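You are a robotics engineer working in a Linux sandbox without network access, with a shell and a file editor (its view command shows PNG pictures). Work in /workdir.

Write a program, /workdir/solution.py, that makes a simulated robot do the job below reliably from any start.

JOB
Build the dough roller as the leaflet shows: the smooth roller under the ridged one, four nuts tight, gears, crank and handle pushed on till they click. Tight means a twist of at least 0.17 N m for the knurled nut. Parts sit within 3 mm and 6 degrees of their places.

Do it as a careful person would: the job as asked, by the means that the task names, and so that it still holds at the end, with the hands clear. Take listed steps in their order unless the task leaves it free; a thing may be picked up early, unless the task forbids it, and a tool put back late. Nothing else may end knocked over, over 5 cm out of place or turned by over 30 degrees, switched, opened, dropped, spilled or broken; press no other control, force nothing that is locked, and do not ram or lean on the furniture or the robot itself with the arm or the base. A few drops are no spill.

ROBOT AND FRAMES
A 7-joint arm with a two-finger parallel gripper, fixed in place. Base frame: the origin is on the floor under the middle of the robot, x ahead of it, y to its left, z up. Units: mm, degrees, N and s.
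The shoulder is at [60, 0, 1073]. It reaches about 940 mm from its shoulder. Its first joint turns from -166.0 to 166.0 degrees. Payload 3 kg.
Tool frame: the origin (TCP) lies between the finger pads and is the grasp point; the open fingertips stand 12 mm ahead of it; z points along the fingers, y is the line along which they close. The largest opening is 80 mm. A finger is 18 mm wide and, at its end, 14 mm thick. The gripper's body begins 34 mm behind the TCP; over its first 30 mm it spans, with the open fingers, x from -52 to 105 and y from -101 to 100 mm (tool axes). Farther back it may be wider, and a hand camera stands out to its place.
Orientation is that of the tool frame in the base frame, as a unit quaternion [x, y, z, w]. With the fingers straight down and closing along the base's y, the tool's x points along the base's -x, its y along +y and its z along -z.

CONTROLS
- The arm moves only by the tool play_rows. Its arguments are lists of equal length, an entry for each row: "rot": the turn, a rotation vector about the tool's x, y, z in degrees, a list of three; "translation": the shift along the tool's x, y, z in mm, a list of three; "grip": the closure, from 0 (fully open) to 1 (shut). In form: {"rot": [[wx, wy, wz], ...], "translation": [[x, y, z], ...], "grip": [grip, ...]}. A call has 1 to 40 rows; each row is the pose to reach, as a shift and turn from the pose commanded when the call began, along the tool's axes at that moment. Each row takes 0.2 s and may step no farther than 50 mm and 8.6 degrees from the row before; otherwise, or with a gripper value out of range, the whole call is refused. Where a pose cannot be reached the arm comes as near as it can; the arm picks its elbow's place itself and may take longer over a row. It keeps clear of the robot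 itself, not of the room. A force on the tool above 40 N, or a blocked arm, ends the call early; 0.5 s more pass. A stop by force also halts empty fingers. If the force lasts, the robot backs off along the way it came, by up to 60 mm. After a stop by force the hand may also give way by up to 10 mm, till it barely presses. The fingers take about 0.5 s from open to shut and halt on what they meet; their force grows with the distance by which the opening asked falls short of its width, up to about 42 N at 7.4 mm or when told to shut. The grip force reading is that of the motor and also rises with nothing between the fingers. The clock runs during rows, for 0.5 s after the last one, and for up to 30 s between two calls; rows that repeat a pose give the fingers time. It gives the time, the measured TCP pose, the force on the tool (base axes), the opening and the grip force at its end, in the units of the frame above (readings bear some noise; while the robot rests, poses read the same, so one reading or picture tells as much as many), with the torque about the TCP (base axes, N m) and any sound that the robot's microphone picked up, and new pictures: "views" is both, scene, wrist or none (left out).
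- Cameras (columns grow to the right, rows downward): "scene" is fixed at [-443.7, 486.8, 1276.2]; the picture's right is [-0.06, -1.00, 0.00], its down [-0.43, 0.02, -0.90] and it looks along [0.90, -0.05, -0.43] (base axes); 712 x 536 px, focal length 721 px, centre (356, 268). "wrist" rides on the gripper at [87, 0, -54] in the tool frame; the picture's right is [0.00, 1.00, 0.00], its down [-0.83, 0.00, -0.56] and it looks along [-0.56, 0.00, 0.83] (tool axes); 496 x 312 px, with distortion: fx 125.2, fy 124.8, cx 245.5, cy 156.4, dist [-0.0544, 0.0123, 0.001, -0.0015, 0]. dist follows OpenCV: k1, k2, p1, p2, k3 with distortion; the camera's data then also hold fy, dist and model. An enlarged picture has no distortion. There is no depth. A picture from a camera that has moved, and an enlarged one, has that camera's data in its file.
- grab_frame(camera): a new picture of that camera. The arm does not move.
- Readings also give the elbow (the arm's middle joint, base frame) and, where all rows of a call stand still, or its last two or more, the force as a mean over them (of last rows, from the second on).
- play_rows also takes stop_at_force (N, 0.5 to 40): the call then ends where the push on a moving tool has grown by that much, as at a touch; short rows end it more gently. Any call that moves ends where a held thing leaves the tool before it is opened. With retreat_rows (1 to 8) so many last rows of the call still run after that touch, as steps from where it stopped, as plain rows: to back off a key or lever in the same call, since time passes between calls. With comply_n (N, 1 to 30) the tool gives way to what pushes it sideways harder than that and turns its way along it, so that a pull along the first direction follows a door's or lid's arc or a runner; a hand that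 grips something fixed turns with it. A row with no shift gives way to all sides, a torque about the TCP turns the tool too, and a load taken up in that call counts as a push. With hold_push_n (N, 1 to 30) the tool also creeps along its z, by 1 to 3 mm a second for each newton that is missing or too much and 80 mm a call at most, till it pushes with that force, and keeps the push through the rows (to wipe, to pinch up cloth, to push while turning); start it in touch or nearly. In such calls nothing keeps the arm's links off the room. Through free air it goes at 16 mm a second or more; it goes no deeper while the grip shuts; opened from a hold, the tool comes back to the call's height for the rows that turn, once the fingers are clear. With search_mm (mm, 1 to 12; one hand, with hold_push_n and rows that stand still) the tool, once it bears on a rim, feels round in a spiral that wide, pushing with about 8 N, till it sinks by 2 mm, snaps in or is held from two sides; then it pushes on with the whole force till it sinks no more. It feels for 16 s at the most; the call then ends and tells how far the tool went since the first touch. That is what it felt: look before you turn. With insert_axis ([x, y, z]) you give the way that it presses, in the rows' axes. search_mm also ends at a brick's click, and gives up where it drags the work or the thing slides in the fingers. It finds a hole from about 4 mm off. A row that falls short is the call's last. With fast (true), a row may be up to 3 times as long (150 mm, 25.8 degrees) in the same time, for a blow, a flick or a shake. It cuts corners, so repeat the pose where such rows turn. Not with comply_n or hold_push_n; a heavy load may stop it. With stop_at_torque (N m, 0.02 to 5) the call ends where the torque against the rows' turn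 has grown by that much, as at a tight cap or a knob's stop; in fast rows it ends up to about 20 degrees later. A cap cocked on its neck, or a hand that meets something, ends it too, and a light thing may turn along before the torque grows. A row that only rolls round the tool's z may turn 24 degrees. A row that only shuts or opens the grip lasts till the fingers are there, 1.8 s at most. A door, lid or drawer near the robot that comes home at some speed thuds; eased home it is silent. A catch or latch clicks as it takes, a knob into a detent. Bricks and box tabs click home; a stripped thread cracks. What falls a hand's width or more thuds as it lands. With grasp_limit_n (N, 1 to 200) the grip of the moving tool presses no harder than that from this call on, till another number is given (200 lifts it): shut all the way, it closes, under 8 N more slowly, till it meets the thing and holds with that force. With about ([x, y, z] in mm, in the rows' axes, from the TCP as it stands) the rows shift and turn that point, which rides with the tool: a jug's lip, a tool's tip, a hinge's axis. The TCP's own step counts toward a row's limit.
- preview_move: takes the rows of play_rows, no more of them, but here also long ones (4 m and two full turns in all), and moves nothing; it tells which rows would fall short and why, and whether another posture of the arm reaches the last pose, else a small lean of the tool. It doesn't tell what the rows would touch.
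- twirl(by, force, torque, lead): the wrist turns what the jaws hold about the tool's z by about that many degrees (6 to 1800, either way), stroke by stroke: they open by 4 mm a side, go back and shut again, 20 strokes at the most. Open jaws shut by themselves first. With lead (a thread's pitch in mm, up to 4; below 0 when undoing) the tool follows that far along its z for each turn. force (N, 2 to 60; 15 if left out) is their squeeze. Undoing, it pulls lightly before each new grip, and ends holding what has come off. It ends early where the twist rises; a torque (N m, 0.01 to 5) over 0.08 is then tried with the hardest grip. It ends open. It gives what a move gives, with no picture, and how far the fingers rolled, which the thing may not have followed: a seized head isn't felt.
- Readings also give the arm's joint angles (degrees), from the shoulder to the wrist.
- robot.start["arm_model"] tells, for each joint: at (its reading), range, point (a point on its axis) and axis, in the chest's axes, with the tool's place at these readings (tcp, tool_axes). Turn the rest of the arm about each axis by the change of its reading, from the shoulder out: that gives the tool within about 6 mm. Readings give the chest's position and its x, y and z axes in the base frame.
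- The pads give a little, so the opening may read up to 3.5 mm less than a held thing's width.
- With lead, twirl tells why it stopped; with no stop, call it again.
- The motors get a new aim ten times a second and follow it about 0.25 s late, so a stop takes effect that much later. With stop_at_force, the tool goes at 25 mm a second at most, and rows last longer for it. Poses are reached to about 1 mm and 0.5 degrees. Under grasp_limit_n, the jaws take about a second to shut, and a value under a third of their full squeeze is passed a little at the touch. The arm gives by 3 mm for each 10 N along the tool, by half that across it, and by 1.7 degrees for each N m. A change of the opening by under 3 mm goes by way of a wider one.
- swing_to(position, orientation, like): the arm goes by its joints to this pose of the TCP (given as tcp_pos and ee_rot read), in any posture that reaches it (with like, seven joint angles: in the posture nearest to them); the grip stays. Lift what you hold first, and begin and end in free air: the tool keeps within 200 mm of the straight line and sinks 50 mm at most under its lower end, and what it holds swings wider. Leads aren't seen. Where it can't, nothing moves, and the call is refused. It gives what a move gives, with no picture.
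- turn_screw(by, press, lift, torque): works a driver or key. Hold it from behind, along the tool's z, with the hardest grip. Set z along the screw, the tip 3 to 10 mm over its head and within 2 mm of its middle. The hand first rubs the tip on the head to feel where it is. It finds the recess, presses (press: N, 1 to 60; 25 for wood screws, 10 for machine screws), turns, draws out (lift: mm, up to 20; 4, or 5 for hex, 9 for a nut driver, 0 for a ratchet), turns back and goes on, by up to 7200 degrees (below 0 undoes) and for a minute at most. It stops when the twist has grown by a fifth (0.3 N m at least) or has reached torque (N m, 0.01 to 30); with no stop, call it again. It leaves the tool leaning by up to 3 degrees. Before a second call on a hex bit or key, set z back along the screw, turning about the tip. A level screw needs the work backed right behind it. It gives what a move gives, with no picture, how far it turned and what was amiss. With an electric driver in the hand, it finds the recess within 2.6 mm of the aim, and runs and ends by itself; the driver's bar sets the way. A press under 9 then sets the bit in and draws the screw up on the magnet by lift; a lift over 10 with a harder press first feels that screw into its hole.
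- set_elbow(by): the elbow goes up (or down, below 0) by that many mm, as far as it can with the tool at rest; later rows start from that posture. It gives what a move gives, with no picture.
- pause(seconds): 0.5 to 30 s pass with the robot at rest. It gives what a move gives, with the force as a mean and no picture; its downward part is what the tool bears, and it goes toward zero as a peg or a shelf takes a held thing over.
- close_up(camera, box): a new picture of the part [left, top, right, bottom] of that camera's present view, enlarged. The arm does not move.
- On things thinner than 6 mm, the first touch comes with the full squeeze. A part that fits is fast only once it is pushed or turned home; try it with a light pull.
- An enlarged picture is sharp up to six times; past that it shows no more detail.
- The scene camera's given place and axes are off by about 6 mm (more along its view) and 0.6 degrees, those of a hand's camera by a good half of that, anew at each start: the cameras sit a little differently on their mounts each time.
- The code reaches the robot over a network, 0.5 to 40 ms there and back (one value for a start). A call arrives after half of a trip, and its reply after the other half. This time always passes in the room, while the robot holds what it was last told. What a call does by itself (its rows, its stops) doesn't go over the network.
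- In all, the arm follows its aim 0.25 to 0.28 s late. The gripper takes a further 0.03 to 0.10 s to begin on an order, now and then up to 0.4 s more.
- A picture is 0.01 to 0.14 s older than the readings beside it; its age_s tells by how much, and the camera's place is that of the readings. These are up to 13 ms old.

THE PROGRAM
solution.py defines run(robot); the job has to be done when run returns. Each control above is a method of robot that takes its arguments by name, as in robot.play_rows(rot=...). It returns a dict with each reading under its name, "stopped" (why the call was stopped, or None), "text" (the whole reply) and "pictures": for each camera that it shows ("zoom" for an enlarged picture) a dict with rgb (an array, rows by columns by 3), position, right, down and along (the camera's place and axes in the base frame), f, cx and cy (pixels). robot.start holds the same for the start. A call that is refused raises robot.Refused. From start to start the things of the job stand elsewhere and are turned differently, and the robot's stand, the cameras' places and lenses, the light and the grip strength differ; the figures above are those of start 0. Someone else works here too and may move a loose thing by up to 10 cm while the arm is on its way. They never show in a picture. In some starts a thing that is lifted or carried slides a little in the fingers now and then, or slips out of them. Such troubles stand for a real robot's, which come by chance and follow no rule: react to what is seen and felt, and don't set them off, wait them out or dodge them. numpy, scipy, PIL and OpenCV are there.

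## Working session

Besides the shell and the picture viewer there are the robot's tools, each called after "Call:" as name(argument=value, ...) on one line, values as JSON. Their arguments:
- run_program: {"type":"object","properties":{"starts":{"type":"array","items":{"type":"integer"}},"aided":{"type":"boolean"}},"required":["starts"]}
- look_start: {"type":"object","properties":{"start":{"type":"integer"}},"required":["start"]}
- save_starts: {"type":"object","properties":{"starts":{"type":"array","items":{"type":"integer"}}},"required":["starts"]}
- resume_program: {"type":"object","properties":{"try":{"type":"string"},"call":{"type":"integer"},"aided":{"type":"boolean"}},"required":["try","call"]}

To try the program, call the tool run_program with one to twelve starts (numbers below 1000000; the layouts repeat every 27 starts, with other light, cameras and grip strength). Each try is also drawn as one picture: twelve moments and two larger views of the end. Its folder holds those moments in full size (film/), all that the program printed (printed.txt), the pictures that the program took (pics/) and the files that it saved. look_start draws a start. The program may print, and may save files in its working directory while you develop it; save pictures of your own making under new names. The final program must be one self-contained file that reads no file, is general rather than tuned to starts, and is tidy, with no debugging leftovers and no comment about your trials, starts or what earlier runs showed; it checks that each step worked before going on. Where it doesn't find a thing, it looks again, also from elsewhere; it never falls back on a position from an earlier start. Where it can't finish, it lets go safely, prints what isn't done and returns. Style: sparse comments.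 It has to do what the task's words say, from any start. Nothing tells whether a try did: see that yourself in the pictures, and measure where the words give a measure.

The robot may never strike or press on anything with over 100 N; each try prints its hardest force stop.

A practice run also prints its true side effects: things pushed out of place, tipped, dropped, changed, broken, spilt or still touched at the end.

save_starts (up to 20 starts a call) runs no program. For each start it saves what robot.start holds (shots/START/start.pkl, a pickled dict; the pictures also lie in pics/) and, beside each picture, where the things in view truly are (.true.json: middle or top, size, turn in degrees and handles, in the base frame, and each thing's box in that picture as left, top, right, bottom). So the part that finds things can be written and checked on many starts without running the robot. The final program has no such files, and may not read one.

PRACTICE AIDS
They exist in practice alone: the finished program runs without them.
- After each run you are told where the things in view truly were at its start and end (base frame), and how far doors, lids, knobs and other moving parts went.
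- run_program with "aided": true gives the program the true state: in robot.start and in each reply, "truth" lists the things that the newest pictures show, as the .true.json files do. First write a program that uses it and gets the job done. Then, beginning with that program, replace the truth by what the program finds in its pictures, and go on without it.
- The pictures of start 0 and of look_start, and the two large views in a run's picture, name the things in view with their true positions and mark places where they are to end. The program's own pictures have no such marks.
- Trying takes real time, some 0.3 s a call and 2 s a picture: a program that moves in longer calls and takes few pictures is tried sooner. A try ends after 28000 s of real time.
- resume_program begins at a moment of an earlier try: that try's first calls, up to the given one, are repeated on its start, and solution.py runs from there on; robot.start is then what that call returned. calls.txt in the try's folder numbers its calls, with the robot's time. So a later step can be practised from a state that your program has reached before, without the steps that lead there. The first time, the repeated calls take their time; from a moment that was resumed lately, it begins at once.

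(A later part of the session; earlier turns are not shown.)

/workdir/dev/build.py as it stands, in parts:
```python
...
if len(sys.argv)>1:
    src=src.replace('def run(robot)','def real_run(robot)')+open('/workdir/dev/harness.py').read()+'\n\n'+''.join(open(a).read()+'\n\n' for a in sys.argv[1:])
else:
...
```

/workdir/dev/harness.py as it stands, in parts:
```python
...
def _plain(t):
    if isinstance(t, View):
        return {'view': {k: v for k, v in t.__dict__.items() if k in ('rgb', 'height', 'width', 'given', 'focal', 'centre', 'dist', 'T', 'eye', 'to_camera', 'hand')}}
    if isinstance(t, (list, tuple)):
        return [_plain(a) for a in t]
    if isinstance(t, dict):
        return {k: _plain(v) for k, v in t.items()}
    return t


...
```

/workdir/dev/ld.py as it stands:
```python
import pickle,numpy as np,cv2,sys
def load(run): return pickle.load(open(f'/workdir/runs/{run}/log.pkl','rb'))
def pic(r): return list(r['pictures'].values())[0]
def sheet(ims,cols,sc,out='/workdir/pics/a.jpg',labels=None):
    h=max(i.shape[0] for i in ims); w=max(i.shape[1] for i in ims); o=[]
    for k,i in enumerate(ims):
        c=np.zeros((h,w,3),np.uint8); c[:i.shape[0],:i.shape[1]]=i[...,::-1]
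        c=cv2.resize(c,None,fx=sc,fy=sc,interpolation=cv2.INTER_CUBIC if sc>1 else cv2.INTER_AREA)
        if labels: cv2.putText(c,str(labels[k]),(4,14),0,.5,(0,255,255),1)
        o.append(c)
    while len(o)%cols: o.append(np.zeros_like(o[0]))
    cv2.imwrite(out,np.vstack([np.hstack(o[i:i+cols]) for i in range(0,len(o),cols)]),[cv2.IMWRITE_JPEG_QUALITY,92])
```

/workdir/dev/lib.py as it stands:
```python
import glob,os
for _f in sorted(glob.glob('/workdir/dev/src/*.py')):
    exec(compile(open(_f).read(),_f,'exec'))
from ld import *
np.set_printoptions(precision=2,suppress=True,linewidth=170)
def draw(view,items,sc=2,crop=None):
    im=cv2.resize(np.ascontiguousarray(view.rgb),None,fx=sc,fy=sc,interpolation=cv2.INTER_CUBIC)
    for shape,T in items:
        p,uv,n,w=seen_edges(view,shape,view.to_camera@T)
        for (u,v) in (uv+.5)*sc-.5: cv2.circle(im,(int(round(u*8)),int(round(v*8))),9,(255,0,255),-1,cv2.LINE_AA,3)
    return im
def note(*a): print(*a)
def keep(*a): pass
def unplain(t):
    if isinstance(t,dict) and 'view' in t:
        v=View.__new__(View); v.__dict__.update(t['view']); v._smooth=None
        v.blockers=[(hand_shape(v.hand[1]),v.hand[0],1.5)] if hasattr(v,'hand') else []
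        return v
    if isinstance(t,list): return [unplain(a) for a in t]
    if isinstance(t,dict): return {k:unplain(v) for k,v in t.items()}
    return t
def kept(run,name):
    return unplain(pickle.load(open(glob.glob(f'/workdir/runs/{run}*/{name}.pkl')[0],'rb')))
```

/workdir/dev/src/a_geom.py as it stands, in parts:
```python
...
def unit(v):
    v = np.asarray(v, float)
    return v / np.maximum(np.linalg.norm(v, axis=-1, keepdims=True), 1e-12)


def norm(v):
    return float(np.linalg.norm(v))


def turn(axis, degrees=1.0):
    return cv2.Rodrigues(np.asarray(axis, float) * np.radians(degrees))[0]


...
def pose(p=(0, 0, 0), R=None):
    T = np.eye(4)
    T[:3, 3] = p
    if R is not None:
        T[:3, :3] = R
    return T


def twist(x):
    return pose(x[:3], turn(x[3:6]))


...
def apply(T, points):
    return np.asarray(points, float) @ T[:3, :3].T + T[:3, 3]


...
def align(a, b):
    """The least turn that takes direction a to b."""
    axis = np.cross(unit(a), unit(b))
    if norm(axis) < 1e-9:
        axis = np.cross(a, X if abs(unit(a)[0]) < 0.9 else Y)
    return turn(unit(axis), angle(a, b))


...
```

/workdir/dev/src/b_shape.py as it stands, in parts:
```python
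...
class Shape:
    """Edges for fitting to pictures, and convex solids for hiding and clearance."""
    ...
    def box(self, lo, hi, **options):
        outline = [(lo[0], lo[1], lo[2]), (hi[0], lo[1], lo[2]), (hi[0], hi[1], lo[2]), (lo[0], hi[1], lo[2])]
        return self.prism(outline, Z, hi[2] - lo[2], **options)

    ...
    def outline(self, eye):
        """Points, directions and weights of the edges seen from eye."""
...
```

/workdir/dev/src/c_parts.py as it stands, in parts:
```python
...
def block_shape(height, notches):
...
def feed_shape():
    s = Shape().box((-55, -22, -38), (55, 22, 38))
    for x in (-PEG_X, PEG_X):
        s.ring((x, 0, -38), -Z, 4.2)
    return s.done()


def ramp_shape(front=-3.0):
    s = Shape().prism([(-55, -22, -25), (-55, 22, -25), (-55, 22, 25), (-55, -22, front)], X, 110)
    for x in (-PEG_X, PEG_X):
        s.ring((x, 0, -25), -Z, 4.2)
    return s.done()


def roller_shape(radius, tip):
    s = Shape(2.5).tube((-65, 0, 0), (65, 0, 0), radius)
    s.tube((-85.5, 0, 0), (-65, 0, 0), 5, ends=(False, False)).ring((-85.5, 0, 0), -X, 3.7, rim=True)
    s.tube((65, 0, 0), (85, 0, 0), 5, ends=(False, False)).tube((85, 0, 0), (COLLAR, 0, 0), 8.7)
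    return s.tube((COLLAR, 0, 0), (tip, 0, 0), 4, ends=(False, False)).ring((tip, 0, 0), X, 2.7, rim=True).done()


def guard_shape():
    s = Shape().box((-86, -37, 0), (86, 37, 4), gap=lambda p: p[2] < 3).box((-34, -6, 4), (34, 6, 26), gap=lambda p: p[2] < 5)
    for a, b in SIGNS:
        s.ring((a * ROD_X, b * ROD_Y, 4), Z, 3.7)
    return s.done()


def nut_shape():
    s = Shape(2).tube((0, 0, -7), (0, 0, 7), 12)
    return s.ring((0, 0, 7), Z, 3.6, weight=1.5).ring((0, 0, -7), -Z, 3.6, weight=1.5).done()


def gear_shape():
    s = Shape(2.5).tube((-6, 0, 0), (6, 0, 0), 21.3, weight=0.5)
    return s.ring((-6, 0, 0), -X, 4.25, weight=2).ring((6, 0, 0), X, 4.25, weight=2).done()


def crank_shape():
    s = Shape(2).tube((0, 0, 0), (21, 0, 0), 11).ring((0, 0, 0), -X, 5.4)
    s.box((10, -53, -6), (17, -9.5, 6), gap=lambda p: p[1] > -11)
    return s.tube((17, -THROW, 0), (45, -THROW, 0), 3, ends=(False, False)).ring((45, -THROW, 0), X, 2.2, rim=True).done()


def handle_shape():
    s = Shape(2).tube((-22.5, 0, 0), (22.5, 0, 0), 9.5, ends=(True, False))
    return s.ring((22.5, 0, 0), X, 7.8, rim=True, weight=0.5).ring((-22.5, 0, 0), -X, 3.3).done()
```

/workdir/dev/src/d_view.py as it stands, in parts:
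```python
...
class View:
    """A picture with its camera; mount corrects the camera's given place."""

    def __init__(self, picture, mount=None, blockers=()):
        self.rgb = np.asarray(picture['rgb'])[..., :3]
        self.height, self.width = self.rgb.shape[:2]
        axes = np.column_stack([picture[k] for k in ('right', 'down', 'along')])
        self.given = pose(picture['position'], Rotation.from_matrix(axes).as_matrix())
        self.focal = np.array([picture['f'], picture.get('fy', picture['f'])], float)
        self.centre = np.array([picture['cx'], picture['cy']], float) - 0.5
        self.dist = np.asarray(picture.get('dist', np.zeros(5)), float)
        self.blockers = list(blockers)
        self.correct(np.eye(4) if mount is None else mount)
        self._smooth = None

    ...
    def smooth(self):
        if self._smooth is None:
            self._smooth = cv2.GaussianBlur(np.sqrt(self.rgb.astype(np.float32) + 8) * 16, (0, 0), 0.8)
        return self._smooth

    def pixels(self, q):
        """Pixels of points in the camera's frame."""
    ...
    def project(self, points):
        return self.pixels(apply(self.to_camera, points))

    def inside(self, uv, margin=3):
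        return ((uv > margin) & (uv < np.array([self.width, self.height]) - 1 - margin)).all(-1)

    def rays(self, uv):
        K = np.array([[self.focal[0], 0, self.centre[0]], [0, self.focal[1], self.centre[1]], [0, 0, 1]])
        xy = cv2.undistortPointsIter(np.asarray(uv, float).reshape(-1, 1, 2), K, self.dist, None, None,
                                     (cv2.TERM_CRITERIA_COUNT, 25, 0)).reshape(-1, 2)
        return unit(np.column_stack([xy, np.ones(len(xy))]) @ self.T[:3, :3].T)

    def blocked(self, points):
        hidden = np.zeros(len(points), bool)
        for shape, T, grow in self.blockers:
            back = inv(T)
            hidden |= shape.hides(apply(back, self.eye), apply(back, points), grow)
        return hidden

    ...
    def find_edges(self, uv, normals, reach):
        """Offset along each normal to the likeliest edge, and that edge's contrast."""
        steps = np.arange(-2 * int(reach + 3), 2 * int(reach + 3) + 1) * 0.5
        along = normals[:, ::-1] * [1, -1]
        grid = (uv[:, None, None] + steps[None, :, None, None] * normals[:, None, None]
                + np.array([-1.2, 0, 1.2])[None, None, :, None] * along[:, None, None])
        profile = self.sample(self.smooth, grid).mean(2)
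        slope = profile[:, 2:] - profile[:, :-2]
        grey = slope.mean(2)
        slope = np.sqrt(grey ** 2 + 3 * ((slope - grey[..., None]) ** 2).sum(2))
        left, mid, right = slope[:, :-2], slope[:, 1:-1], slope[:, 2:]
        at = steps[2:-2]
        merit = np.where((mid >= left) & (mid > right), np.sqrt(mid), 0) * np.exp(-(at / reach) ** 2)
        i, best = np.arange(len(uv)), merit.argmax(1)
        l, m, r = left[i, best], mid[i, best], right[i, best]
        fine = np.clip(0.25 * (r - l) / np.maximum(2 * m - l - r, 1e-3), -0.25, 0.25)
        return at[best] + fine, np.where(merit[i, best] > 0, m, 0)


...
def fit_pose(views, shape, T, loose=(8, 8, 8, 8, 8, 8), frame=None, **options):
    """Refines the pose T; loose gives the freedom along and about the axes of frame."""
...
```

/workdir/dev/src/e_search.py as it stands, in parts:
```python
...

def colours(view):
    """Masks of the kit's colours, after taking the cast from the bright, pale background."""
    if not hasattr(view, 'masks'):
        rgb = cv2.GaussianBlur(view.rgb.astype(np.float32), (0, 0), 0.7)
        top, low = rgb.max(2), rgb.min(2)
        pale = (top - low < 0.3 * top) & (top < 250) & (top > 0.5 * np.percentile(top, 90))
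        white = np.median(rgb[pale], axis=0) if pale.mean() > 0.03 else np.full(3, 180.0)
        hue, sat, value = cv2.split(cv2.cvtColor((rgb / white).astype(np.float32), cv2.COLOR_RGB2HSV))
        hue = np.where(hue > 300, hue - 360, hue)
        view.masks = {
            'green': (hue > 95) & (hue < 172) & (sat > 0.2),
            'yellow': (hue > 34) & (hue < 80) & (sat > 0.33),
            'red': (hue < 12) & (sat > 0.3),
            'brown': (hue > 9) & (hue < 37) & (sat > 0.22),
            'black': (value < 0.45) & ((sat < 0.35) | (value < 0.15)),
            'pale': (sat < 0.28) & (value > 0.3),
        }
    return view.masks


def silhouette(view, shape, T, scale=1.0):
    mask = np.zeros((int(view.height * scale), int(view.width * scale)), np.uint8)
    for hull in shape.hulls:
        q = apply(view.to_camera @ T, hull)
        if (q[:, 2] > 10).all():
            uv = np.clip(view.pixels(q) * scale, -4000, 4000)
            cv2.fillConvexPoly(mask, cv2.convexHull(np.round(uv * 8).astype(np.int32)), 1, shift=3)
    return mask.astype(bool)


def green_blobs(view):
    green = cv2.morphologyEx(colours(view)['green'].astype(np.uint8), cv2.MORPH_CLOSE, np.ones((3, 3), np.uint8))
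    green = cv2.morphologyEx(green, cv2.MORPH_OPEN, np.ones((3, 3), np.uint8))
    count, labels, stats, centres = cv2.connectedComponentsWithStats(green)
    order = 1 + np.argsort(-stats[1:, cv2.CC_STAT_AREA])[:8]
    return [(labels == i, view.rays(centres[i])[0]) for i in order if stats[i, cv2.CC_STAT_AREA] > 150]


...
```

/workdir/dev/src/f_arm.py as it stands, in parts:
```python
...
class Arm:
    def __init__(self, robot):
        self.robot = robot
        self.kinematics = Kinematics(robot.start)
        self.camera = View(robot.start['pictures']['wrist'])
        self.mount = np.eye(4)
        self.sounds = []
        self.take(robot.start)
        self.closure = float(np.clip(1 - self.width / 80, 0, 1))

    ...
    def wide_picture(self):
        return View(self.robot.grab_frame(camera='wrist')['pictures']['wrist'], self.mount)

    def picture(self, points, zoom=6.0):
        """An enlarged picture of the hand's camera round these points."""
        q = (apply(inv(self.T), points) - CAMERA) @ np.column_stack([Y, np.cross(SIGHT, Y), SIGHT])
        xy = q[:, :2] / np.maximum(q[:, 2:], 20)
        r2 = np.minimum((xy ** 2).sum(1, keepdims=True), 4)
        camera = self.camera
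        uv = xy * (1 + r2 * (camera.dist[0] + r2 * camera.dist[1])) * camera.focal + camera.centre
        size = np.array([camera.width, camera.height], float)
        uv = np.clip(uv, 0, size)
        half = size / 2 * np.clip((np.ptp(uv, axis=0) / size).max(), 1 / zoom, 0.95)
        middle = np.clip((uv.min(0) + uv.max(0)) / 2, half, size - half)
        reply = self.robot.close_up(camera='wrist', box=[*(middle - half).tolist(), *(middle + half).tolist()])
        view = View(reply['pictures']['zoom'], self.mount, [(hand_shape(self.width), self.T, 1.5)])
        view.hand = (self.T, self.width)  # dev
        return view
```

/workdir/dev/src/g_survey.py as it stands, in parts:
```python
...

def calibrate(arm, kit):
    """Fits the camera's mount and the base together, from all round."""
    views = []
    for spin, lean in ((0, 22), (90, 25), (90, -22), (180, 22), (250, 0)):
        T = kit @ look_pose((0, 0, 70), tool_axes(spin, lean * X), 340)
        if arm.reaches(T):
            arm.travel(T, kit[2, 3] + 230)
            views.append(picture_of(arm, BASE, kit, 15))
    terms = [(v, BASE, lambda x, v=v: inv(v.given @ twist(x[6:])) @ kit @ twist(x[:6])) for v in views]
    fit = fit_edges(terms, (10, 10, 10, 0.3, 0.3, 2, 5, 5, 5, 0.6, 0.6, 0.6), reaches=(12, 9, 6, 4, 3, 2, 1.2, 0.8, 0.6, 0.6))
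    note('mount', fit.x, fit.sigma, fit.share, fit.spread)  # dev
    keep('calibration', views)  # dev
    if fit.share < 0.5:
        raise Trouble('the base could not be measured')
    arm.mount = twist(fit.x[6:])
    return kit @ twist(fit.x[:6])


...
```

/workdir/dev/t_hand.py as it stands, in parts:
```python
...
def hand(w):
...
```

View /workdir/pics/a.jpg

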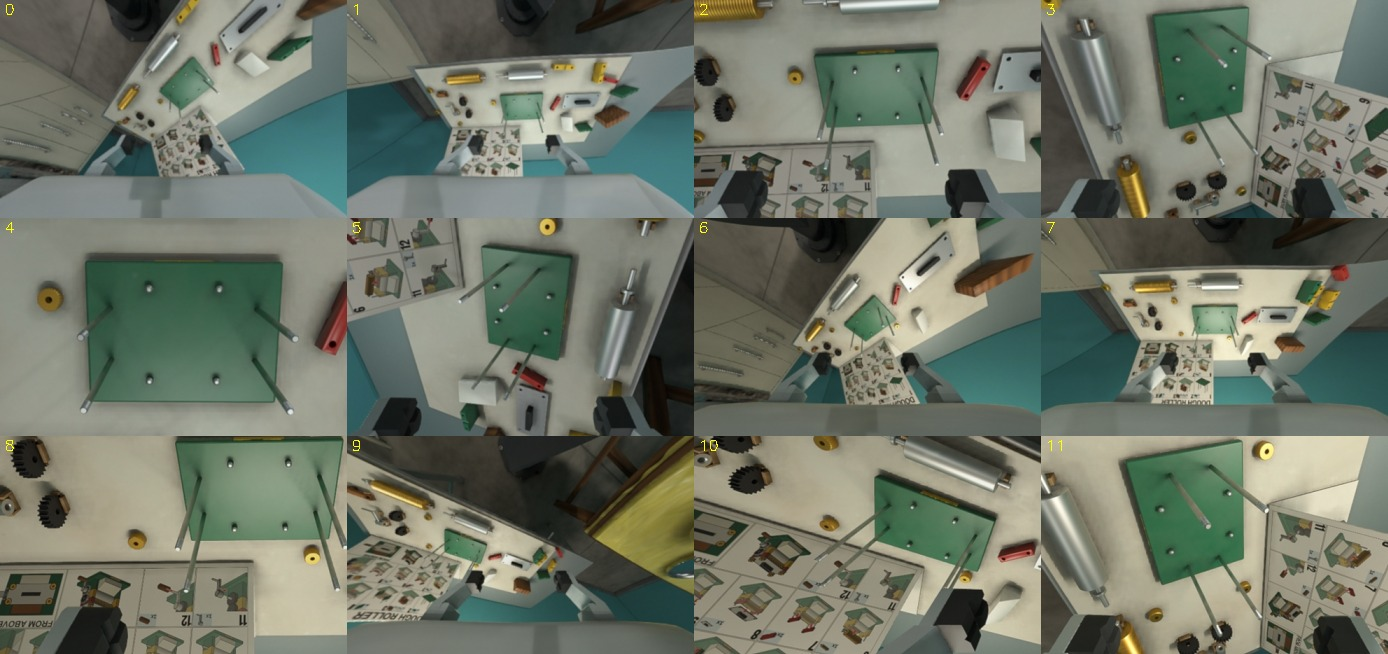

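```bash
cd /workdir/dev; cat > t_col.py <<'E'
from lib import *
import collections
runs=['007_start0','007_start1','007_start5','007_start8']
S=collections.defaultdict(list)
for r in runs:
    d=kept(r,'survey')
    for v in d['views']:
        rgb = cv2.GaussianBlur(v.rgb.astype(np.float32), (0, 0), 0.7)
        top, low = rgb.max(2), rgb.min(2)
        pale = (top - low < 0.3 * top) & (top < 250) & (top > 0.5 * np.percentile(top, 90))
        white = np.median(rgb[pale], axis=0) if pale.mean() > 0.03 else np.full(3, 180.0)
        hsv=cv2.cvtColor((rgb / white).astype(np.float32), cv2.COLOR_RGB2HSV); hsv[...,0]=np.where(hsv[...,0]>300,hsv[...,0]-360,hsv[...,0])
        for t in d['truth']:
            c=np.array(t['centre'],float)
            pts=c+np.random.uniform(-4,4,(20,3))
            uv=v.project(pts); ok=v.inside(uv)&(apply(v.to_camera,pts)[:,2]>0)&~v.blocked(pts)
            S[t['name']]+=list(hsv[uv[ok,1].astype(int),uv[ok,0].astype(int)])
for k,a in S.items():
    a=np.array(a); print(k.ljust(14),*[np.percentile(a[:,i],[5,15,50,85,95]).round(2 if i else 0) for i in range(3)])
print(d['truth'][:2], d['truth'][10:])
E
python t_col.py
```

```text
feed block     [20. 21. 24. 27. 28.] [0.49 0.52 0.57 0.62 0.65] [0.32 0.39 0.74 0.87 0.94]
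outlet ramp    [ 17. 141. 210. 220. 230.] [0.01 0.03 0.05 0.07 0.09] [0.77 0.95 1.32 1.5  1.53]
tall block     [141. 145. 149. 155. 156.] [0.34 0.39 0.46 0.51 0.55] [0.35 0.4  0.56 0.75 0.83]
middle block   [41. 43. 45. 47. 48.] [0.58 0.64 0.71 0.76 0.8 ] [0.68 0.75 1.08 1.37 1.63]
cap block      [-3. -1.  1.  3.  4.] [0.42 0.51 0.63 0.68 0.7 ] [0.47 0.65 0.97 1.2  1.41]
smooth roller  [198. 202. 217. 229. 236.] [0.04 0.07 0.1  0.19 0.2 ] [0.74 0.83 1.1  1.88 2.63]
ridged roller  [39. 40. 42. 45. 47.] [0.61 0.64 0.7  0.75 0.8 ] [0.51 0.57 1.09 1.41 1.53]
guard plate    [-21.  19. 218. 232. 248.] [0.02 0.04 0.08 0.11 0.13] [0.18 0.22 0.34 0.44 0.46]
gear           [-35.  -3.  35. 229. 271.] [0.01 0.02 0.05 0.09 0.12] [0.14 0.19 0.25 0.33 0.44]
roller crank   [ 30.  40.  63. 199. 218.] [0.01 0.02 0.05 0.12 0.16] [0.3  0.35 0.66 1.01 1.17]
crank handle   [22. 24. 25. 26. 27.] [0.36 0.47 0.56 0.58 0.6 ] [0.66 0.77 1.07 1.28 1.33]
knurled nut    [36. 40. 44. 51. 63.] [0.3  0.52 0.65 0.76 0.93] [0.43 0.54 0.8  1.4  1.58]
[{'name': 'feed block', 'centre': [663.0, 240.0, 790.0], 'size': [110.0, 44.0, 76.0], 'yaw': 88.0, 'tilt': 0, 'foot_top_z': [752.0, 828.0]}, {'name': 'outlet ramp', 'centre': [737.0, 18.0, 777.0], 'size': [110.0, 44.0, 50.0], 'yaw': 102.0, 'tilt': 0, 'foot_top_z': [752.0, 802.0]}] [{'name': 'guard plate', 'centre': [587.0, 140.0, 772.0], 'size': [172.0, 74.0, 26.0], 'yaw': -90.0, 'tilt': 0, 'foot_top_z': [759.0, 785.0]}, {'name': 'gear', 'centre': [554.0, -426.0, 772.0], 'size': [41.0, 41.0, 12.0], 'yaw': -180.0, 'tilt': 90, 'foot_top_z': [750.0, 795.0]}, {'name': 'gear', 'centre': [629.0, -426.0, 772.0], 'size': [41.0, 41.0, 12.0], 'yaw': -180.0, 'tilt': 90, 'foot_top_z': [750.0, 795.0]}, {'name': 'roller crank', 'centre': [601.0, -507.0, 771.0], 'size': [64.0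, 22.0, 45.0], 'yaw': -180.0, 'tilt': 90, 'foot_top_z': [760.0, 782.0]}, {'name': 'crank handle', 'centre': [517.0, -520.0, 767.0], 'size': [19.0, 19.0, 45.0], 'yaw': 180.0, 'tilt': 90, 'foot_top_z': [757.0, 777.0]}, {'name': 'knurled nut', 'centre': [510.0, -588.0, 759.0], 'size': [24.0, 24.0, 14.0], 'yaw': 6.0, 'tilt': 0, 'foot_top_z': [752.0, 766.0]}]
```

```bash
cd /workdir/dev; python - <<'E'
s=open('src/e_search.py').read()
i=s.index('def green_blobs')
head,tail=s[:i],s[i:]
head+='''def edge_maps(view, level):
    """For each of eight directions, how near each pixel lies to such an edge; level 0 is the coarser."""
    if not hasattr(view, 'maps'):
        gx, gy = (cv2.Sobel(view.smooth, cv2.CV_32F, *d, scale=1 / 8) for d in ((1, 0), (0, 1)))
        gx, gy = (np.dstack([g.mean(2), 1.7 * (g - g.mean(2, keepdims=True))]) for g in (gx, gy))
        xx, xy, yy = (gx * gx).sum(2), (gx * gy).sum(2), (gy * gy).sum(2)
        size, normal = np.sqrt(xx + yy), 0.5 * np.arctan2(2 * xy, xx - yy)
        u, v = np.meshgrid(np.arange(view.width, dtype=np.float32), np.arange(view.height, dtype=np.float32))
        sides = [cv2.remap(size, u + k * np.cos(normal), v + k * np.sin(normal), cv2.INTER_LINEAR) for k in (-1, 1)]
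        strength = np.clip(size - 0.7, 0, None) * (size >= np.maximum(*sides))
        strength = strength / (strength + 1.5)
        view.maps = np.zeros((2, 8, view.height // 2, view.width // 2), np.uint8)
        for k in range(8):
            layer = (255 * strength * np.sin(normal - k * np.pi / 8) ** 8).astype(np.uint8)
            layer = cv2.dilate(layer, np.ones((2, 2), np.uint8), anchor=(0, 0))[::2, ::2][:view.height // 2, :view.width // 2]
            for i, falls in enumerate(((0.92, 0.8, 0.6, 0.35), (0.55, 0.2))):
                view.maps[i, k] = np.max([layer] + [fall * cv2.dilate(layer, cv2.getStructuringElement(cv2.MORPH_ELLIPSE, (2 * r + 3,) * 2))
                                                    for r, fall in enumerate(falls)], axis=0)
    return view.maps[level]


def sphere(count):
    k = np.arange(count) + 0.5
    z = 1 - 2 * k / count
    return np.column_stack([np.sqrt(1 - z * z) * np.cos(2.39996 * k), np.sqrt(1 - z * z) * np.sin(2.39996 * k), z])


SIGHTS = sphere(140)


def template(shape):
    """Points and directions of the edges seen from each of SIGHTS."""
    if not hasattr(shape, 'template'):
        rows = []
        for sight in SIGHTS:
            points, ways, weights = shape.outline((shape.lo + shape.hi) / 2 + 350 * sight)
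            weights = weights * np.linalg.norm(np.cross(ways, sight), axis=1)
            rows.append(np.hstack([points, ways])[np.searchsorted(np.cumsum(weights), (np.arange(60) + 0.5) / 60 * weights.sum())])
        shape.template = np.array(rows, np.float32)
    return shape.template


def in_view(view, points):
    q = apply(view.to_camera, points)
    uv = view.pixels(q)
    seen = view.inside(uv, 1) & (q[..., 2] > 20)
    uv = np.where(seen[..., None], uv + 0.5, 0).astype(int)
    return uv, seen & ~covered(view)[uv[..., 1], uv[..., 0]]


def covered(view):
    """Pixels that show the hand."""
    if not hasattr(view, 'cover'):
        view.cover = np.zeros((view.height, view.width), bool)
        if view.blockers:
            grid = np.dstack(np.meshgrid(np.arange(2, view.width + 2, 4), np.arange(2, view.height + 2, 4)))
            hidden = view.blocked(view.eye + 400 * view.rays(grid)).reshape(grid.shape[:2])
            view.cover = np.kron(hidden, np.ones((4, 4), bool))[:view.height, :view.width]
    return view.cover


def colour_score(views, colour, points):
    """For each set of points, the share that has this colour in the views that show it."""
    hits, looks = np.zeros(len(points)), np.zeros(len(points))
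    for view in views:
        uv, seen = in_view(view, points)
        hits += (colours(view)[colour][uv[..., 1], uv[..., 0]] & seen).mean(1)
        looks += seen.mean(1)
    return hits / (looks + 0.1)


def edge_score(views, shape, R, p, level, stride=1):
    """For each pose (R, p), how much of the shape's outline lies on edges."""
    hits, looks = np.zeros(len(p)), np.zeros(len(p))
    samples = template(shape)[:, ::stride]
    for view in views:
        maps = edge_maps(view, level)
        shown = np.flatnonzero(in_view(view, p + R @ (shape.lo + shape.hi) / 2)[1])
        for i in np.array_split(shown, len(shown) // 4000 + 1):
            turned = (view.to_camera[:3, :3] @ R[i]).astype(np.float32)
            origin = apply(view.to_camera, p[i]).astype(np.float32)[:, None]
            rows = samples[(-(origin @ turned)[:, 0] @ SIGHTS.T).argmax(1)]
            q, ways = rows[..., :3] @ turned.transpose(0, 2, 1) + origin, rows[..., 3:] @ turned.transpose(0, 2, 1)
            xy = q[..., :2] / np.maximum(q[..., 2:], 1)
            along = ways[..., :2] - xy * ways[..., 2:]
            way = (np.arctan2(along[..., 1], along[..., 0]) * np.float32(8 / np.pi) + 16.5).astype(int) % 8
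            u, v = (((xy[..., k] * np.float32(view.focal[k]) + np.float32(view.centre[k] + 0.5)) / 2).astype(int) for k in (0, 1))
            seen = (u > 0) & (u < maps.shape[2]) & (v > 0) & (v < maps.shape[1])
            u, v = u * seen, v * seen
            seen &= ~covered(view)[2 * v, 2 * u]
            hits[i] += ((maps[way, v, u] - 0.4 * maps[(way + 4) % 8, v, u]) * seen).mean(1) / 255
            looks[i] += seen.mean(1)
    return hits / (looks + 0.4)


def distinct(score, R, p, count, apart):
    """The best poses that differ from each other."""
    order, chosen = np.argsort(-score)[:40 * count], []
    while len(order) and len(chosen) < count:
        i = order[0]
        chosen.append(i)
        order = order[(np.linalg.norm(p[order] - p[i], axis=1) > apart) | (np.abs(R[order] - R[i]).max((1, 2)) > 0.4)]
    return R[chosen], p[chosen]


def polish(views, shape, R, p, level, steps, lean):
    """Random descent from each pose."""
    dice = np.random.default_rng(0)
    for step in steps:
        tries = 24
        x = dice.normal(size=(len(p), tries, 6)) * step * np.array([1, 1, 0.7, *np.array([lean, lean, 1]) / shape.radius])
        x[:, 0] = 0
        x = x.reshape(-1, 6)
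        Rs = Rotation.from_rotvec(x[:, 3:]).as_matrix() @ np.repeat(R, tries, 0)
        ps = np.repeat(p, tries, 0) + x[:, :3]
        score = edge_score(views, shape, Rs, ps, level, 2 - level).reshape(-1, tries)
        best = score.argmax(1) + tries * np.arange(len(p))
        R, p = Rs[best], ps[best]
    return score.max(1), R, p


def search(views, kind, spots, rests, heights):
    """Likely poses of a kind that rests in one of these ways, near these spots of its support."""
    Rs, ps = [], []
    for (up, lift, period), height in itertools.product(rests, heights):
        centres = spots + (lift + height) * Z
        centres = centres[colour_score(views, kind.colour, centres[:, None]) > 0.55]
        turns = np.array([turn(Z, a) @ align(up, Z) for a in np.linspace(0, period, int(period * kind.shape.radius / 900) + 1, endpoint=False)])
        Rs.append(np.tile(turns, (len(centres), 1, 1)))
        ps.append(np.repeat(centres, len(turns), 0) - Rs[-1] @ kind.paint.mean(0))
    R, p = np.vstack(Rs), np.vstack(ps)
    if not len(p):
        return []
    for stride, count in ((5, 6000), (2, 600)):
        score = edge_score(views, kind.shape, R, p, 0, stride)
        R, p = (a[np.argsort(-score)[:count]] for a in (R, p))

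    def painted():
        return colour_score(views, kind.colour, kind.paint @ R.transpose(0, 2, 1) + p[:, None]) ** 2

    R, p = distinct(edge_score(views, kind.shape, R, p, 0) * painted(), R, p, 40, 12)
    score, R, p = polish(views, kind.shape, R, p, 0, (3, 3, 2), 0.7)
    R, p = distinct(score * painted(), R, p, 20, 8)
    score, R, p = polish(views, kind.shape, R, p, 1, (2, 2, 1.5, 1), 0.7)
    R, p = distinct(score * painted(), R, p, 10, 8)
    return [pose(a, b) for a, b in zip(p, R)]


'''
open('src/e_search.py','w').write(head+tail)
s=open('src/c_parts.py').read()
s+='''

class Kind:
    """A sort of part. paint: points that show its colour. A rest: (its up, the paint's height, period of its turn)."""

    def __init__(self, name, count, shape, colour, paint, rests, usual=1):
        self.name, self.count, self.shape, self.colour, self.rests = name, count, shape, colour, rests
        self.usual = rests[:usual]
        lo, hi = np.array(paint, float)
        self.paint = np.unique(np.array(list(itertools.product(*np.linspace(lo, hi, 3).T))), axis=0)


def block_kind(name, colour, height, notches):
    reach = np.array([4, 30, height / 2 - 5])
    return Kind(name, 2, block_shape(height, notches), colour, (-reach, reach),
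                [(Z, height / 2, 180), (X, 8, 360), (Y, 37, 360), (-Z, height / 2, 180)], usual=2)


def roller_kind(name, colour, radius, tip):
    return Kind(name, 1, roller_shape(radius, tip), colour, ((-55, -8, -8), (55, 8, 8)), [(Z, 21, 360)])


RAMP = Kind('outlet ramp', 1, ramp_shape(), 'pale', ((-45, -14, -18), (45, 14, -4)),
            [(Z, 14, 360), (-Y, 22, 360), (X, 55, 360), (-X, 55, 360), (unit([0, 28, -44]), 18.5, 360), (Y, 22, 360)])
FEED = Kind('feed block', 1, feed_shape(), 'brown', ((-45, -14, -30), (45, 14, 30)), [(Z, 38, 180), (Y, 22, 180), (X, 55, 180)], usual=2)
TALL = block_kind('tall block', 'green', 55, (1,))
MIDDLE = block_kind('middle block', 'yellow', 42, (-1, 1))
CAP = block_kind('cap block', 'red', 24, (-1,))
SMOOTH = roller_kind('smooth roller', 'pale', 20, 118.5)
RIDGED = roller_kind('ridged roller', 'yellow', 19.5, 100.5)
GUARD = Kind('guard plate', 1, guard_shape(), 'black', ((-28, -2, 10), (28, 2, 20)), [(Z, 20, 180)])
NUT = Kind('knurled nut', 4, nut_shape(), 'yellow', ((-6, -6, -3), (6, 6, 3)), [(Z, 7, 0), (X, 12, 180)])
GEAR = Kind('gear', 2, gear_shape(), 'black', ((-2, -11, -11), (2, 11, 11)), [(Z, 21, 180), (X, 6, 0)], usual=2)
CRANK = Kind('roller crank', 1, crank_shape(), 'pale', ((6, -4, -4), (15, 4, 4)),
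             [(Z, 17, 360), (-Z, 13, 360), (X, 10.5, 360)], usual=2)
HANDLE = Kind('crank handle', 1, handle_shape(), 'brown', ((-17, -3, -3), (17, 3, 3)), [(Z, 13, 360), (X, 22.5, 0), (-X, 22.5, 0)])
KINDS = [FEED, RIDGED, SMOOTH, GUARD, TALL, MIDDLE, CAP, GEAR, NUT, HANDLE, RAMP, CRANK]
'''
open('src/c_parts.py','w').write(s)
E
cat > t_search.py <<'E'
from lib import *
import time,sys
r=sys.argv[1]
d=kept(r,'survey'); views=d['views'][:14]; kit=d['kit']
spots=apply(kit,[(x,y,0) for x in range(-560,500,7) for y in range(-240,240,7)])
t=time.time(); [(edge_maps(v,0),colours(v),covered(v)) for v in views]; print('maps',time.time()-t)
for k in KINDS:
    t=time.time(); template(k.shape); t1=time.time()
    L=search(views,k,spots,k.usual,(-3,) if k.colour=='pale' else (0,-10))
    tr=np.array([x['centre'] for x in d['truth'] if x['name']==k.name])
    o=[]
    for T in L[:k.count+2]:
        R,p=T[None,:3,:3],T[None,:3,3]
        c=apply(T,(k.shape.lo+k.shape.hi)/2)
        o.append('%.2f/%.2f d%.0f'%(edge_score(views,k.shape,R,p,1)[0],colour_score(views,k.colour,apply(T,k.paint)[None])[0],np.linalg.norm(tr-c,axis=1).min()))
    print(k.name.ljust(14),'%.1f %.1f'%(t1-t,time.time()-t1),' | '.join(o))
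E
python t_search.py 008_start2
```

```text
maps 4.830280065536499Traceback (most recent call last):
  File "/workdir/dev/t_search.py", line 10, in <module>
    tr=np.array([x['centre'] for x in d['truth'] if x['name']==k.name])
                                      ~^^^^^^^^^
TypeError: 'NoneType' object is not iterable
```

```bash
cd /workdir/dev; cat >> lib.py <<'E'
import json
def truth(s):
    s=int(str(s).split('start')[-1]); L={}
    for f in glob.glob(f'/workdir/shots/{s}/pics/*.true.json'):
        for t in json.load(open(f))['things']: L[(t['name'],tuple(t['centre']))]=t
    return list(L.values())
E
sed -i "s/d\['truth'\]/truth(r)/" t_search.py; python t_search.py 008_start2;  python t_search.py 008_start9
```

```text
maps 5.120818853378296
feed block     0.1 1.5 0.66/0.98 d1 | 0.65/0.98 d1 | 0.47/0.95 d9
ridged roller  0.4 1.2 0.63/0.96 d1 | 0.56/0.96 d15 | 0.57/0.94 d11
smooth roller  0.4 12.5 0.41/0.97 d4 | 0.35/0.97 d32 | 0.33/0.97 d277
maps 3.912564992904663
feed block     0.1 1.0 0.60/0.96 d3 | 0.48/0.78 d18 | 0.40/0.85 d25
ridged roller  0.4 1.1 0.60/0.96 d2 | 0.53/0.96 d15 | 0.46/0.94 d9
smooth roller  0.4 10.8 0.36/0.97 d275 | 0.35/0.97 d258 | 0.34/0.97 d261Traceback (most recent call last):
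  File "/workdir/dev/t_search.py", line 8, in <module>
    t=time.time(); template(k.shape); t1=time.time()
                   ~~~~~~~~^^^^^^^^^
  File "/workdir/dev/src/e_search.py", line 71, in template
    rows.append(np.hstack([points, ways])[np.searchsorted(np.cumsum(weights), (np.arange(60) + 0.5) / 60 * weights.sum())])
                ~~~~~~~~~~~~~~~~~~~~~~~~~^^^^^^^^^^^^^^^^^^^^^^^^^^^^^^^^^^^^^^^^^^^^^^^^^^^^^^^^^^^^^^^^^^^^^^^^^^^^^^^^^
IndexError: index 0 is out of bounds for axis 0 with size 0
Traceback (most recent call last):
  File "/workdir/dev/t_search.py", line 8, in <module>
    t=time.time(); template(k.shape); t1=time.time()
                   ~~~~~~~~^^^^^^^^^
  File "/workdir/dev/src/e_search.py", line 71, in template
    rows.append(np.hstack([points, ways])[np.searchsorted(np.cumsum(weights), (np.arange(60) + 0.5) / 60 * weights.sum())])
                ~~~~~~~~~~~~~~~~~~~~~~~~~^^^^^^^^^^^^^^^^^^^^^^^^^^^^^^^^^^^^^^^^^^^^^^^^^^^^^^^^^^^^^^^^^^^^^^^^^^^^^^^^^
IndexError: index 0 is out of bounds for axis 0 with size 0
```

```bash
cd /workdir/dev; cat > t_cool.py <<'E'
from lib import *
ims=[]
for r in ['008_start2','008_start9','008_start3','008_start14','008_start19','008_start6']:
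    d=kept(r,'survey'); views=d['views']; kit=d['kit']
    pts=apply(kit,[(x,y,0) for x in range(-400,400,20) for y in range(-190,120,20)])
    c=np.vstack([v.rgb[uv[ok,1],uv[ok,0]] for v in views for uv,ok in [in_view(v,pts)]]).astype(float)
    c=c[c.max(1)<250]; w=np.median(c/c.mean(1,keepdims=True).clip(1),0); print(w)
    for v in (views[3],views[7],views[9]):
        rgb=cv2.GaussianBlur(v.rgb.astype(np.float32),(0,0),1.0)/w
        cool=(rgb[...,2]-rgb[...,0])/(rgb.mean(2)+10)
        ims+=[v.rgb,cv2.applyColorMap(np.clip(128+cool*1280,0,255).astype(np.uint8),cv2.COLORMAP_JET)[...,::-1]]
sheet(ims,6,0.55)
E
python t_cool.py
```

```text
[0.94 1.03 1.03]
[1.14 1.03 0.84]
[1.09 1.02 0.9 ]
[1.05 1.02 0.93]
[1.05 1.02 0.93]
[1.06 1.03 0.91]
```

View /workdir/pics/a.jpg

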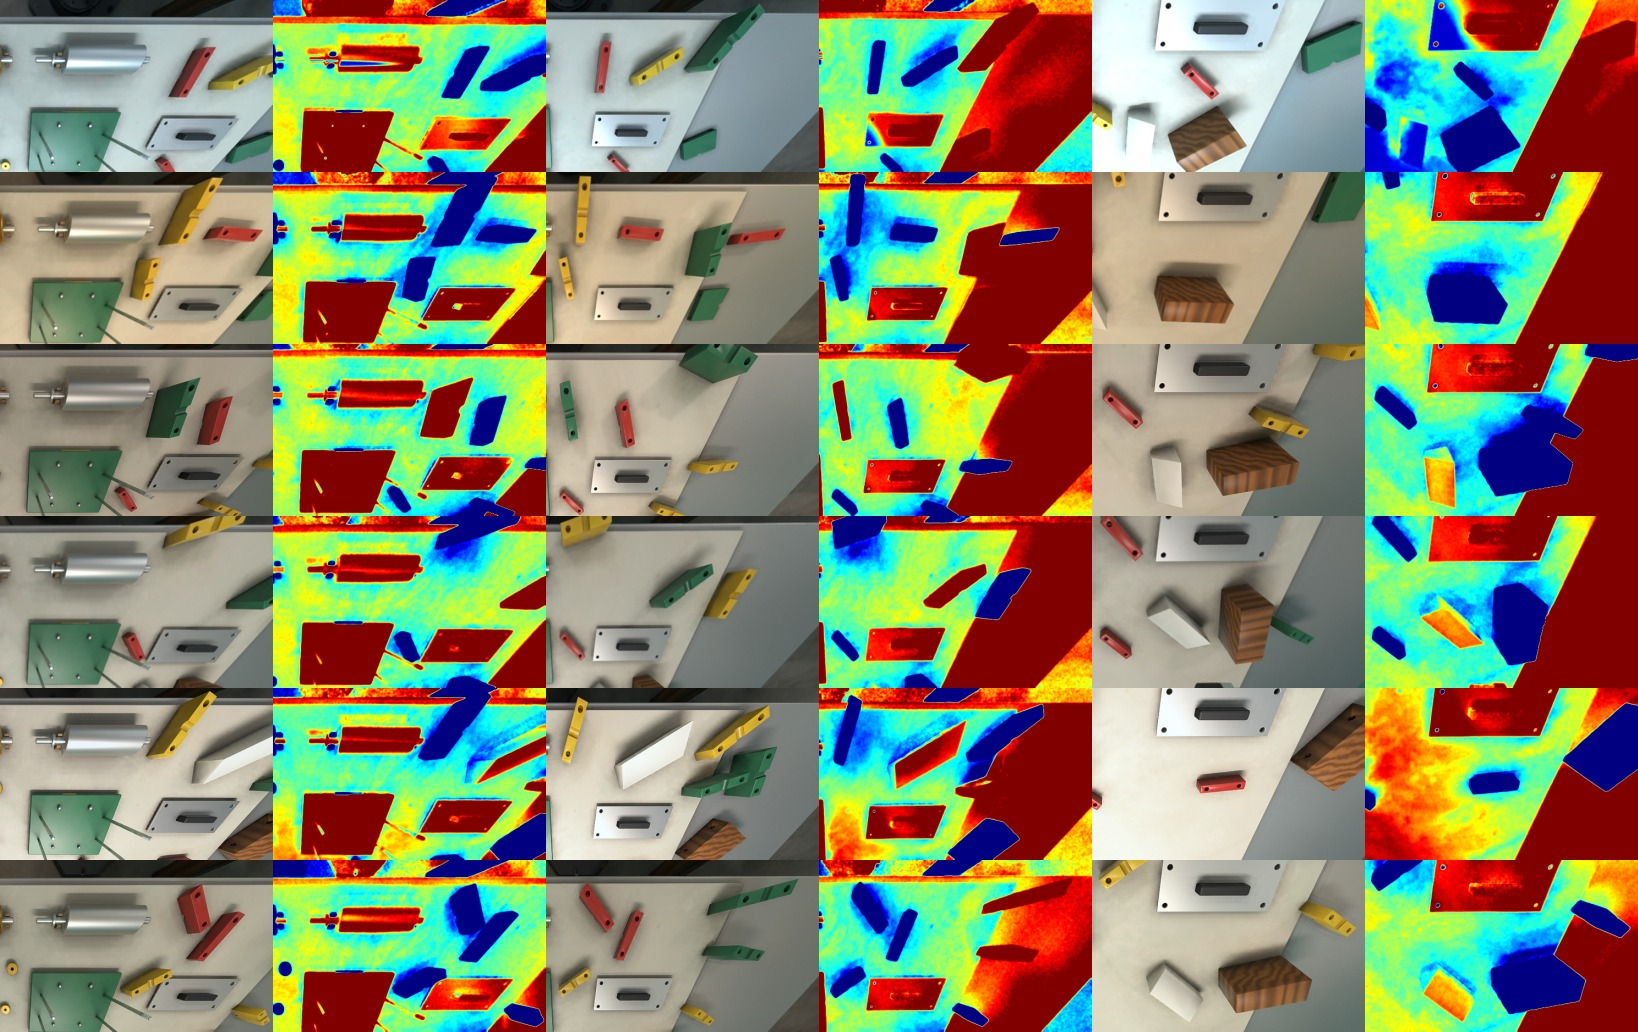

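```bash
cd /workdir/dev; python - <<'E'
s=open('src/e_search.py').read()
a=s.index('def colours'); b=s.index('def silhouette')
s=s[:a]+'''def colours(view):
    """Masks of the kit's colours, taken against the colour of the board."""
    if not hasattr(view, 'masks'):
        rgb = cv2.GaussianBlur(view.rgb.astype(np.float32), (0, 0), 0.7)
        few = rgb[::3, ::3].reshape(-1, 3)
        top, low = few.max(1), few.min(1)
        pale = (top - low < 0.35 * top) & (top < 250) & (top > 0.5 * np.percentile(top, 90))
        white = np.median(few[pale], axis=0) if pale.mean() > 0.03 else np.full(3, 180.0)
        if view.cast is not None:
            white = view.cast * white.mean()
        glare = rgb.max(2) > 247
        rgb = (rgb / white).astype(np.float32)
        hue, sat, value = cv2.split(cv2.cvtColor(rgb, cv2.COLOR_RGB2HSV))
        hue = np.where(hue > 300, hue - 360, hue)
        pale = (sat < 0.3) & (value > 0.25) | glare & (sat < 0.4)
        view.masks = {
            'green': (hue > 95) & (hue < 176) & (sat > 0.17),
            'yellow': (hue > 34) & (hue < 80) & (sat > 0.33),
            'red': (hue < 12) & (sat > 0.3),
            'brown': (hue > 9) & (hue < 35) & (sat > 0.22),
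            'black': (value < 0.5) & ((sat < 0.35) | (value < 0.15)),
            'white': pale & (value > 0.55),
            'steel': pale & (glare | (rgb[..., 2] - rgb[..., 0] > 0.03 * value)),
        }
    return view.masks


'''+s[b:]
s=s.replace('''            layer = (255 * strength * np.sin(normal - k * np.pi / 8) ** 8).astype(np.uint8)
''','''            square = np.square((1 - cos * np.float32(np.cos(k * np.pi / 4)) - sin * np.float32(np.sin(k * np.pi / 4))) / 2)
            layer = (255 * strength * square * square).astype(np.uint8)
''').replace('''        view.maps = np.zeros((2, 8''','''        cos, sin = np.cos(2 * normal), np.sin(2 * normal)
        view.maps = np.zeros((2, 8''')
s=s.replace('''        gx, gy = (cv2.Sobel(view.smooth, cv2.CV_32F, *d, scale=1 / 8) for d in ((1, 0), (0, 1)))
        gx, gy = (np.dstack([g.mean(2), 1.7 * (g - g.mean(2, keepdims=True))]) for g in (gx, gy))
        xx, xy, yy = (gx * gx).sum(2), (gx * gy).sum(2), (gy * gy).sum(2)
''','''        gx, gy = (np.array(cv2.split(cv2.Sobel(view.smooth, cv2.CV_32F, *d, scale=1 / 8))) for d in ((1, 0), (0, 1)))
        xx, xy, yy = (gx * gx).sum(0), (gx * gy).sum(0), (gy * gy).sum(0)
''')
open('src/e_search.py','w').write(s)
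s=open('src/d_view.py').read()
s=s.replace("def __init__(self, picture, mount=None, blockers=()):","def __init__(self, picture, mount=None, blockers=(), cast=None):").replace("        self.blockers = list(blockers)\n","        self.blockers, self.cast = list(blockers), cast\n")
s=s.replace('''        if self._smooth is None:
            self._smooth = cv2.GaussianBlur(np.sqrt(self.rgb.astype(np.float32) + 8) * 16, (0, 0), 0.8)
''','''        """Brightness and two colour differences."""
        if self._smooth is None:
            mix = np.array([[1 / 3, 1 / 3, 1 / 3], [-1.3, 0, 1.3], [-0.7, 1.4, -0.7]])
            self._smooth = cv2.GaussianBlur(cv2.transform(np.sqrt(self.rgb.astype(np.float32) + 8) * 16, mix), (0, 0), 0.8)
''')
s=s.replace('''        slope = profile[:, 2:] - profile[:, :-2]
        grey = slope.mean(2)
        slope = np.sqrt(grey ** 2 + 3 * ((slope - grey[..., None]) ** 2).sum(2))
''','''        slope = np.linalg.norm(profile[:, 2:] - profile[:, :-2], axis=2)
''')
open('src/d_view.py','w').write(s)
s=open('src/c_parts.py').read()
s=s.replace("s = Shape().box((-86, -37, 0), (86, 37, 4), gap=lambda p: p[2] < 3).box(","s = Shape().box((-86, -37, 0), (86, 37, 4)).box(")
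s=s.replace("ramp_shape(), 'pale'","ramp_shape(), 'white'").replace("'smooth roller', 'pale'","'smooth roller', 'steel'").replace("crank_shape(), 'pale'","crank_shape(), 'steel'")
open('src/c_parts.py','w').write(s)
s=open('src/f_arm.py').read()
s=s.replace("        self.mount = np.eye(4)\n","        self.mount, self.cast = np.eye(4), None\n")
s=s.replace("['pictures']['wrist'], self.mount)","['pictures']['wrist'], self.mount, cast=self.cast)").replace("self.T, 1.5)])","self.T, 1.5)], self.cast)")
open('src/f_arm.py','w').write(s)
s=open('src/g_survey.py').read()
s=s.replace('''def calibrate(arm, kit):''','''def board_colour(views, kit):
    points = apply(kit, [(x, y, 0) for x in range(-200, 201, 10) for y in range(-120, 121, 10) if abs(x) > 110 or abs(y) > 85])
    rgb = np.vstack([v.rgb[uv[seen, 1], uv[seen, 0]] for v in views for uv, seen in [in_view(v, points)]]).astype(float)
    rgb = rgb[(rgb.max(1) < 245) & (rgb.max(1) > 50)]
    return np.median(rgb / rgb.mean(1, keepdims=True), axis=0)


def calibrate(arm, kit):''').replace('''    arm.mount = twist(fit.x[6:])
''','''    arm.mount, arm.cast = twist(fit.x[6:]), board_colour(views, kit)
''')
open('src/g_survey.py','w').write(s)
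s=open('harness.py').read()
s=s.replace("'to_camera', 'hand')","'to_camera', 'hand', 'cast')")
open('harness.py','w').write(s)
s=open('lib.py').read()
s=s.replace("v=View.__new__(View); v.__dict__","v=View.__new__(View); v.cast=None; v.__dict__")
s+='''
def survey_data(r,n=14):
    d=kept(r,'survey'); c=board_colour(kept(r,'calibration'),d['kit'])
    for v in d['views']: v.cast=c
    return d['views'][:n],d['kit']
'''
open('lib.py','w').write(s)
E
cat > t_search.py <<'E'
from lib import *
import time,sys
r=sys.argv[1]
views,kit=survey_data(r)
spots=apply(kit,[(x,y,0) for x in range(-560,500,7) for y in range(-240,240,7)])
t=time.time(); [(edge_maps(v,0),colours(v),covered(v)) for v in views]; print('maps',time.time()-t)
for k in KINDS:
    t=time.time(); template(k.shape); t1=time.time()
    L=search(views,k,spots,k.usual,(-3,) if k.colour in('white','steel') else (0,-10)); t2=time.time()
    tr=np.array([x['centre'] for x in truth(r) if x['name']==k.name])
    o=[]
    for T in L[:k.count+2]:
        f=fit_pose(views,k.shape,T,(4,)*6,reaches=(3,2,1.5,1)); T=f.T
        R,p=T[None,:3,:3],T[None,:3,3]
        c=apply(T,(k.shape.lo+k.shape.hi)/2)
        o.append('%.2f/%.2f/%.2f d%.0f'%(f.share,edge_score(views,k.shape,R,p,1)[0],colour_score(views,k.colour,apply(T,k.paint)[None])[0],np.linalg.norm(tr-c,axis=1).min()))
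    print(k.name[:7].ljust(7),'%.1f %.1f'%(t2-t1,time.time()-t2),' | '.join(o))
E
python t_search.py 008_start2 > /tmp/a &  python t_search.py 008_start9; wait; cat /tmp/a
```

```text
maps 1.4492511749267578
feed bl 1.1 0.2 0.81/0.63/0.95 d1 | 0.47/0.39/0.84 d23 | 0.60/0.49/0.77 d18
ridged  1.0 0.4 0.88/0.61/0.96 d1 | 0.75/0.56/0.96 d14 | 0.66/0.46/0.94 d8
smooth  2.9 0.6 0.40/0.30/0.98 d301 | 0.39/0.32/0.93 d291 | 0.41/0.29/0.97 d339
guard p 0.8 0.3 0.96/0.71/0.90 d1 | 0.42/0.30/0.89 d783 | 0.47/0.33/0.78 d795
tall bl 2.2 0.3 0.89/0.67/0.98 d1 | 0.83/0.61/0.98 d2 | 0.96/0.63/0.98 d1 | 0.43/0.35/0.97 d461
middle  0.8 0.3 0.96/0.69/0.98 d1 | 0.93/0.66/0.97 d1 | 0.69/0.44/0.97 d390 | 0.70/0.43/0.97 d385
cap blo 0.4 0.2 0.99/0.68/0.97 d2 | 0.80/0.56/0.97 d3 | 0.31/0.44/0.88 d6 | 0.65/0.41/0.90 d10
gear    0.6 0.3 0.79/0.51/0.96 d1 | 0.63/0.48/0.94 d567 | 0.78/0.49/0.97 d1 | 0.73/0.41/0.96 d546
knurled 0.3 0.3 0.83/0.65/0.96 d263 | 0.84/0.59/0.96 d265 | 0.78/0.62/0.97 d262 | 0.98/0.57/0.91 d78 | 0.74/0.48/0.92 d81 | 0.82/0.46/0.91 d3
crank h 0.6 0.2 0.91/0.58/0.97 d4 | 0.81/0.53/0.97 d5 | 0.56/0.42/0.98 d688
outlet  6.2 0.2 0.85/0.56/0.98 d1 | 0.38/0.39/0.98 d390 | 0.45/0.37/0.95 d385
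roller  2.8 0.4 0.42/0.31/0.97 d709 | 0.27/0.27/0.98 d839 | 0.37/0.27/0.98 d824
maps 1.1855239868164062
feed bl 1.3 0.4 0.91/0.67/0.98 d1 | 0.91/0.67/0.98 d1 | 0.74/0.58/0.98 d6
ridged  1.1 0.4 0.90/0.62/0.96 d1 | 0.77/0.57/0.96 d15 | 0.69/0.49/0.91 d14
smooth  3.0 0.5 0.71/0.46/0.87 d1 | 0.38/0.31/0.98 d304 | 0.44/0.28/0.96 d315
guard p 1.0 0.3 0.96/0.73/0.78 d1 | 0.50/0.34/0.90 d558 | 0.42/0.25/0.91 d800
tall bl 2.1 0.3 0.92/0.70/0.97 d2 | 0.83/0.64/0.97 d2 | 0.98/0.66/0.97 d1 | 0.44/0.35/0.97 d475
middle  0.9 0.3 0.97/0.68/0.98 d1 | 0.96/0.70/0.97 d0 | 0.69/0.45/0.97 d452 | 0.71/0.45/0.97 d449
cap blo 0.7 0.3 0.94/0.65/0.99 d1 | 0.97/0.68/0.97 d1 | 0.59/0.48/0.97 d3 | 0.59/0.45/0.97 d2
gear    0.6 0.3 0.79/0.50/0.98 d1 | 0.81/0.49/0.98 d1 | 0.48/0.44/0.95 d324 | 0.83/0.51/0.97 d1
knurled 0.3 0.4 0.87/0.65/0.98 d1 | 0.87/0.61/0.97 d258 | 0.76/0.54/0.97 d265 | 0.90/0.64/0.84 d98 | 0.58/0.34/0.97 d121 | 0.61/0.30/0.97 d149
crank h 0.5 0.2 0.87/0.56/0.97 d3 | 0.82/0.51/0.97 d11 | 0.81/0.52/0.97 d3
outlet  6.2 0.2 0.75/0.51/0.97 d1 | 0.32/0.39/0.97 d285 | 0.43/0.39/0.97 d394
roller  2.9 0.3 0.47/0.35/0.93 d649 | 0.56/0.38/0.90 d651 | 0.40/0.30/0.88 d710
```

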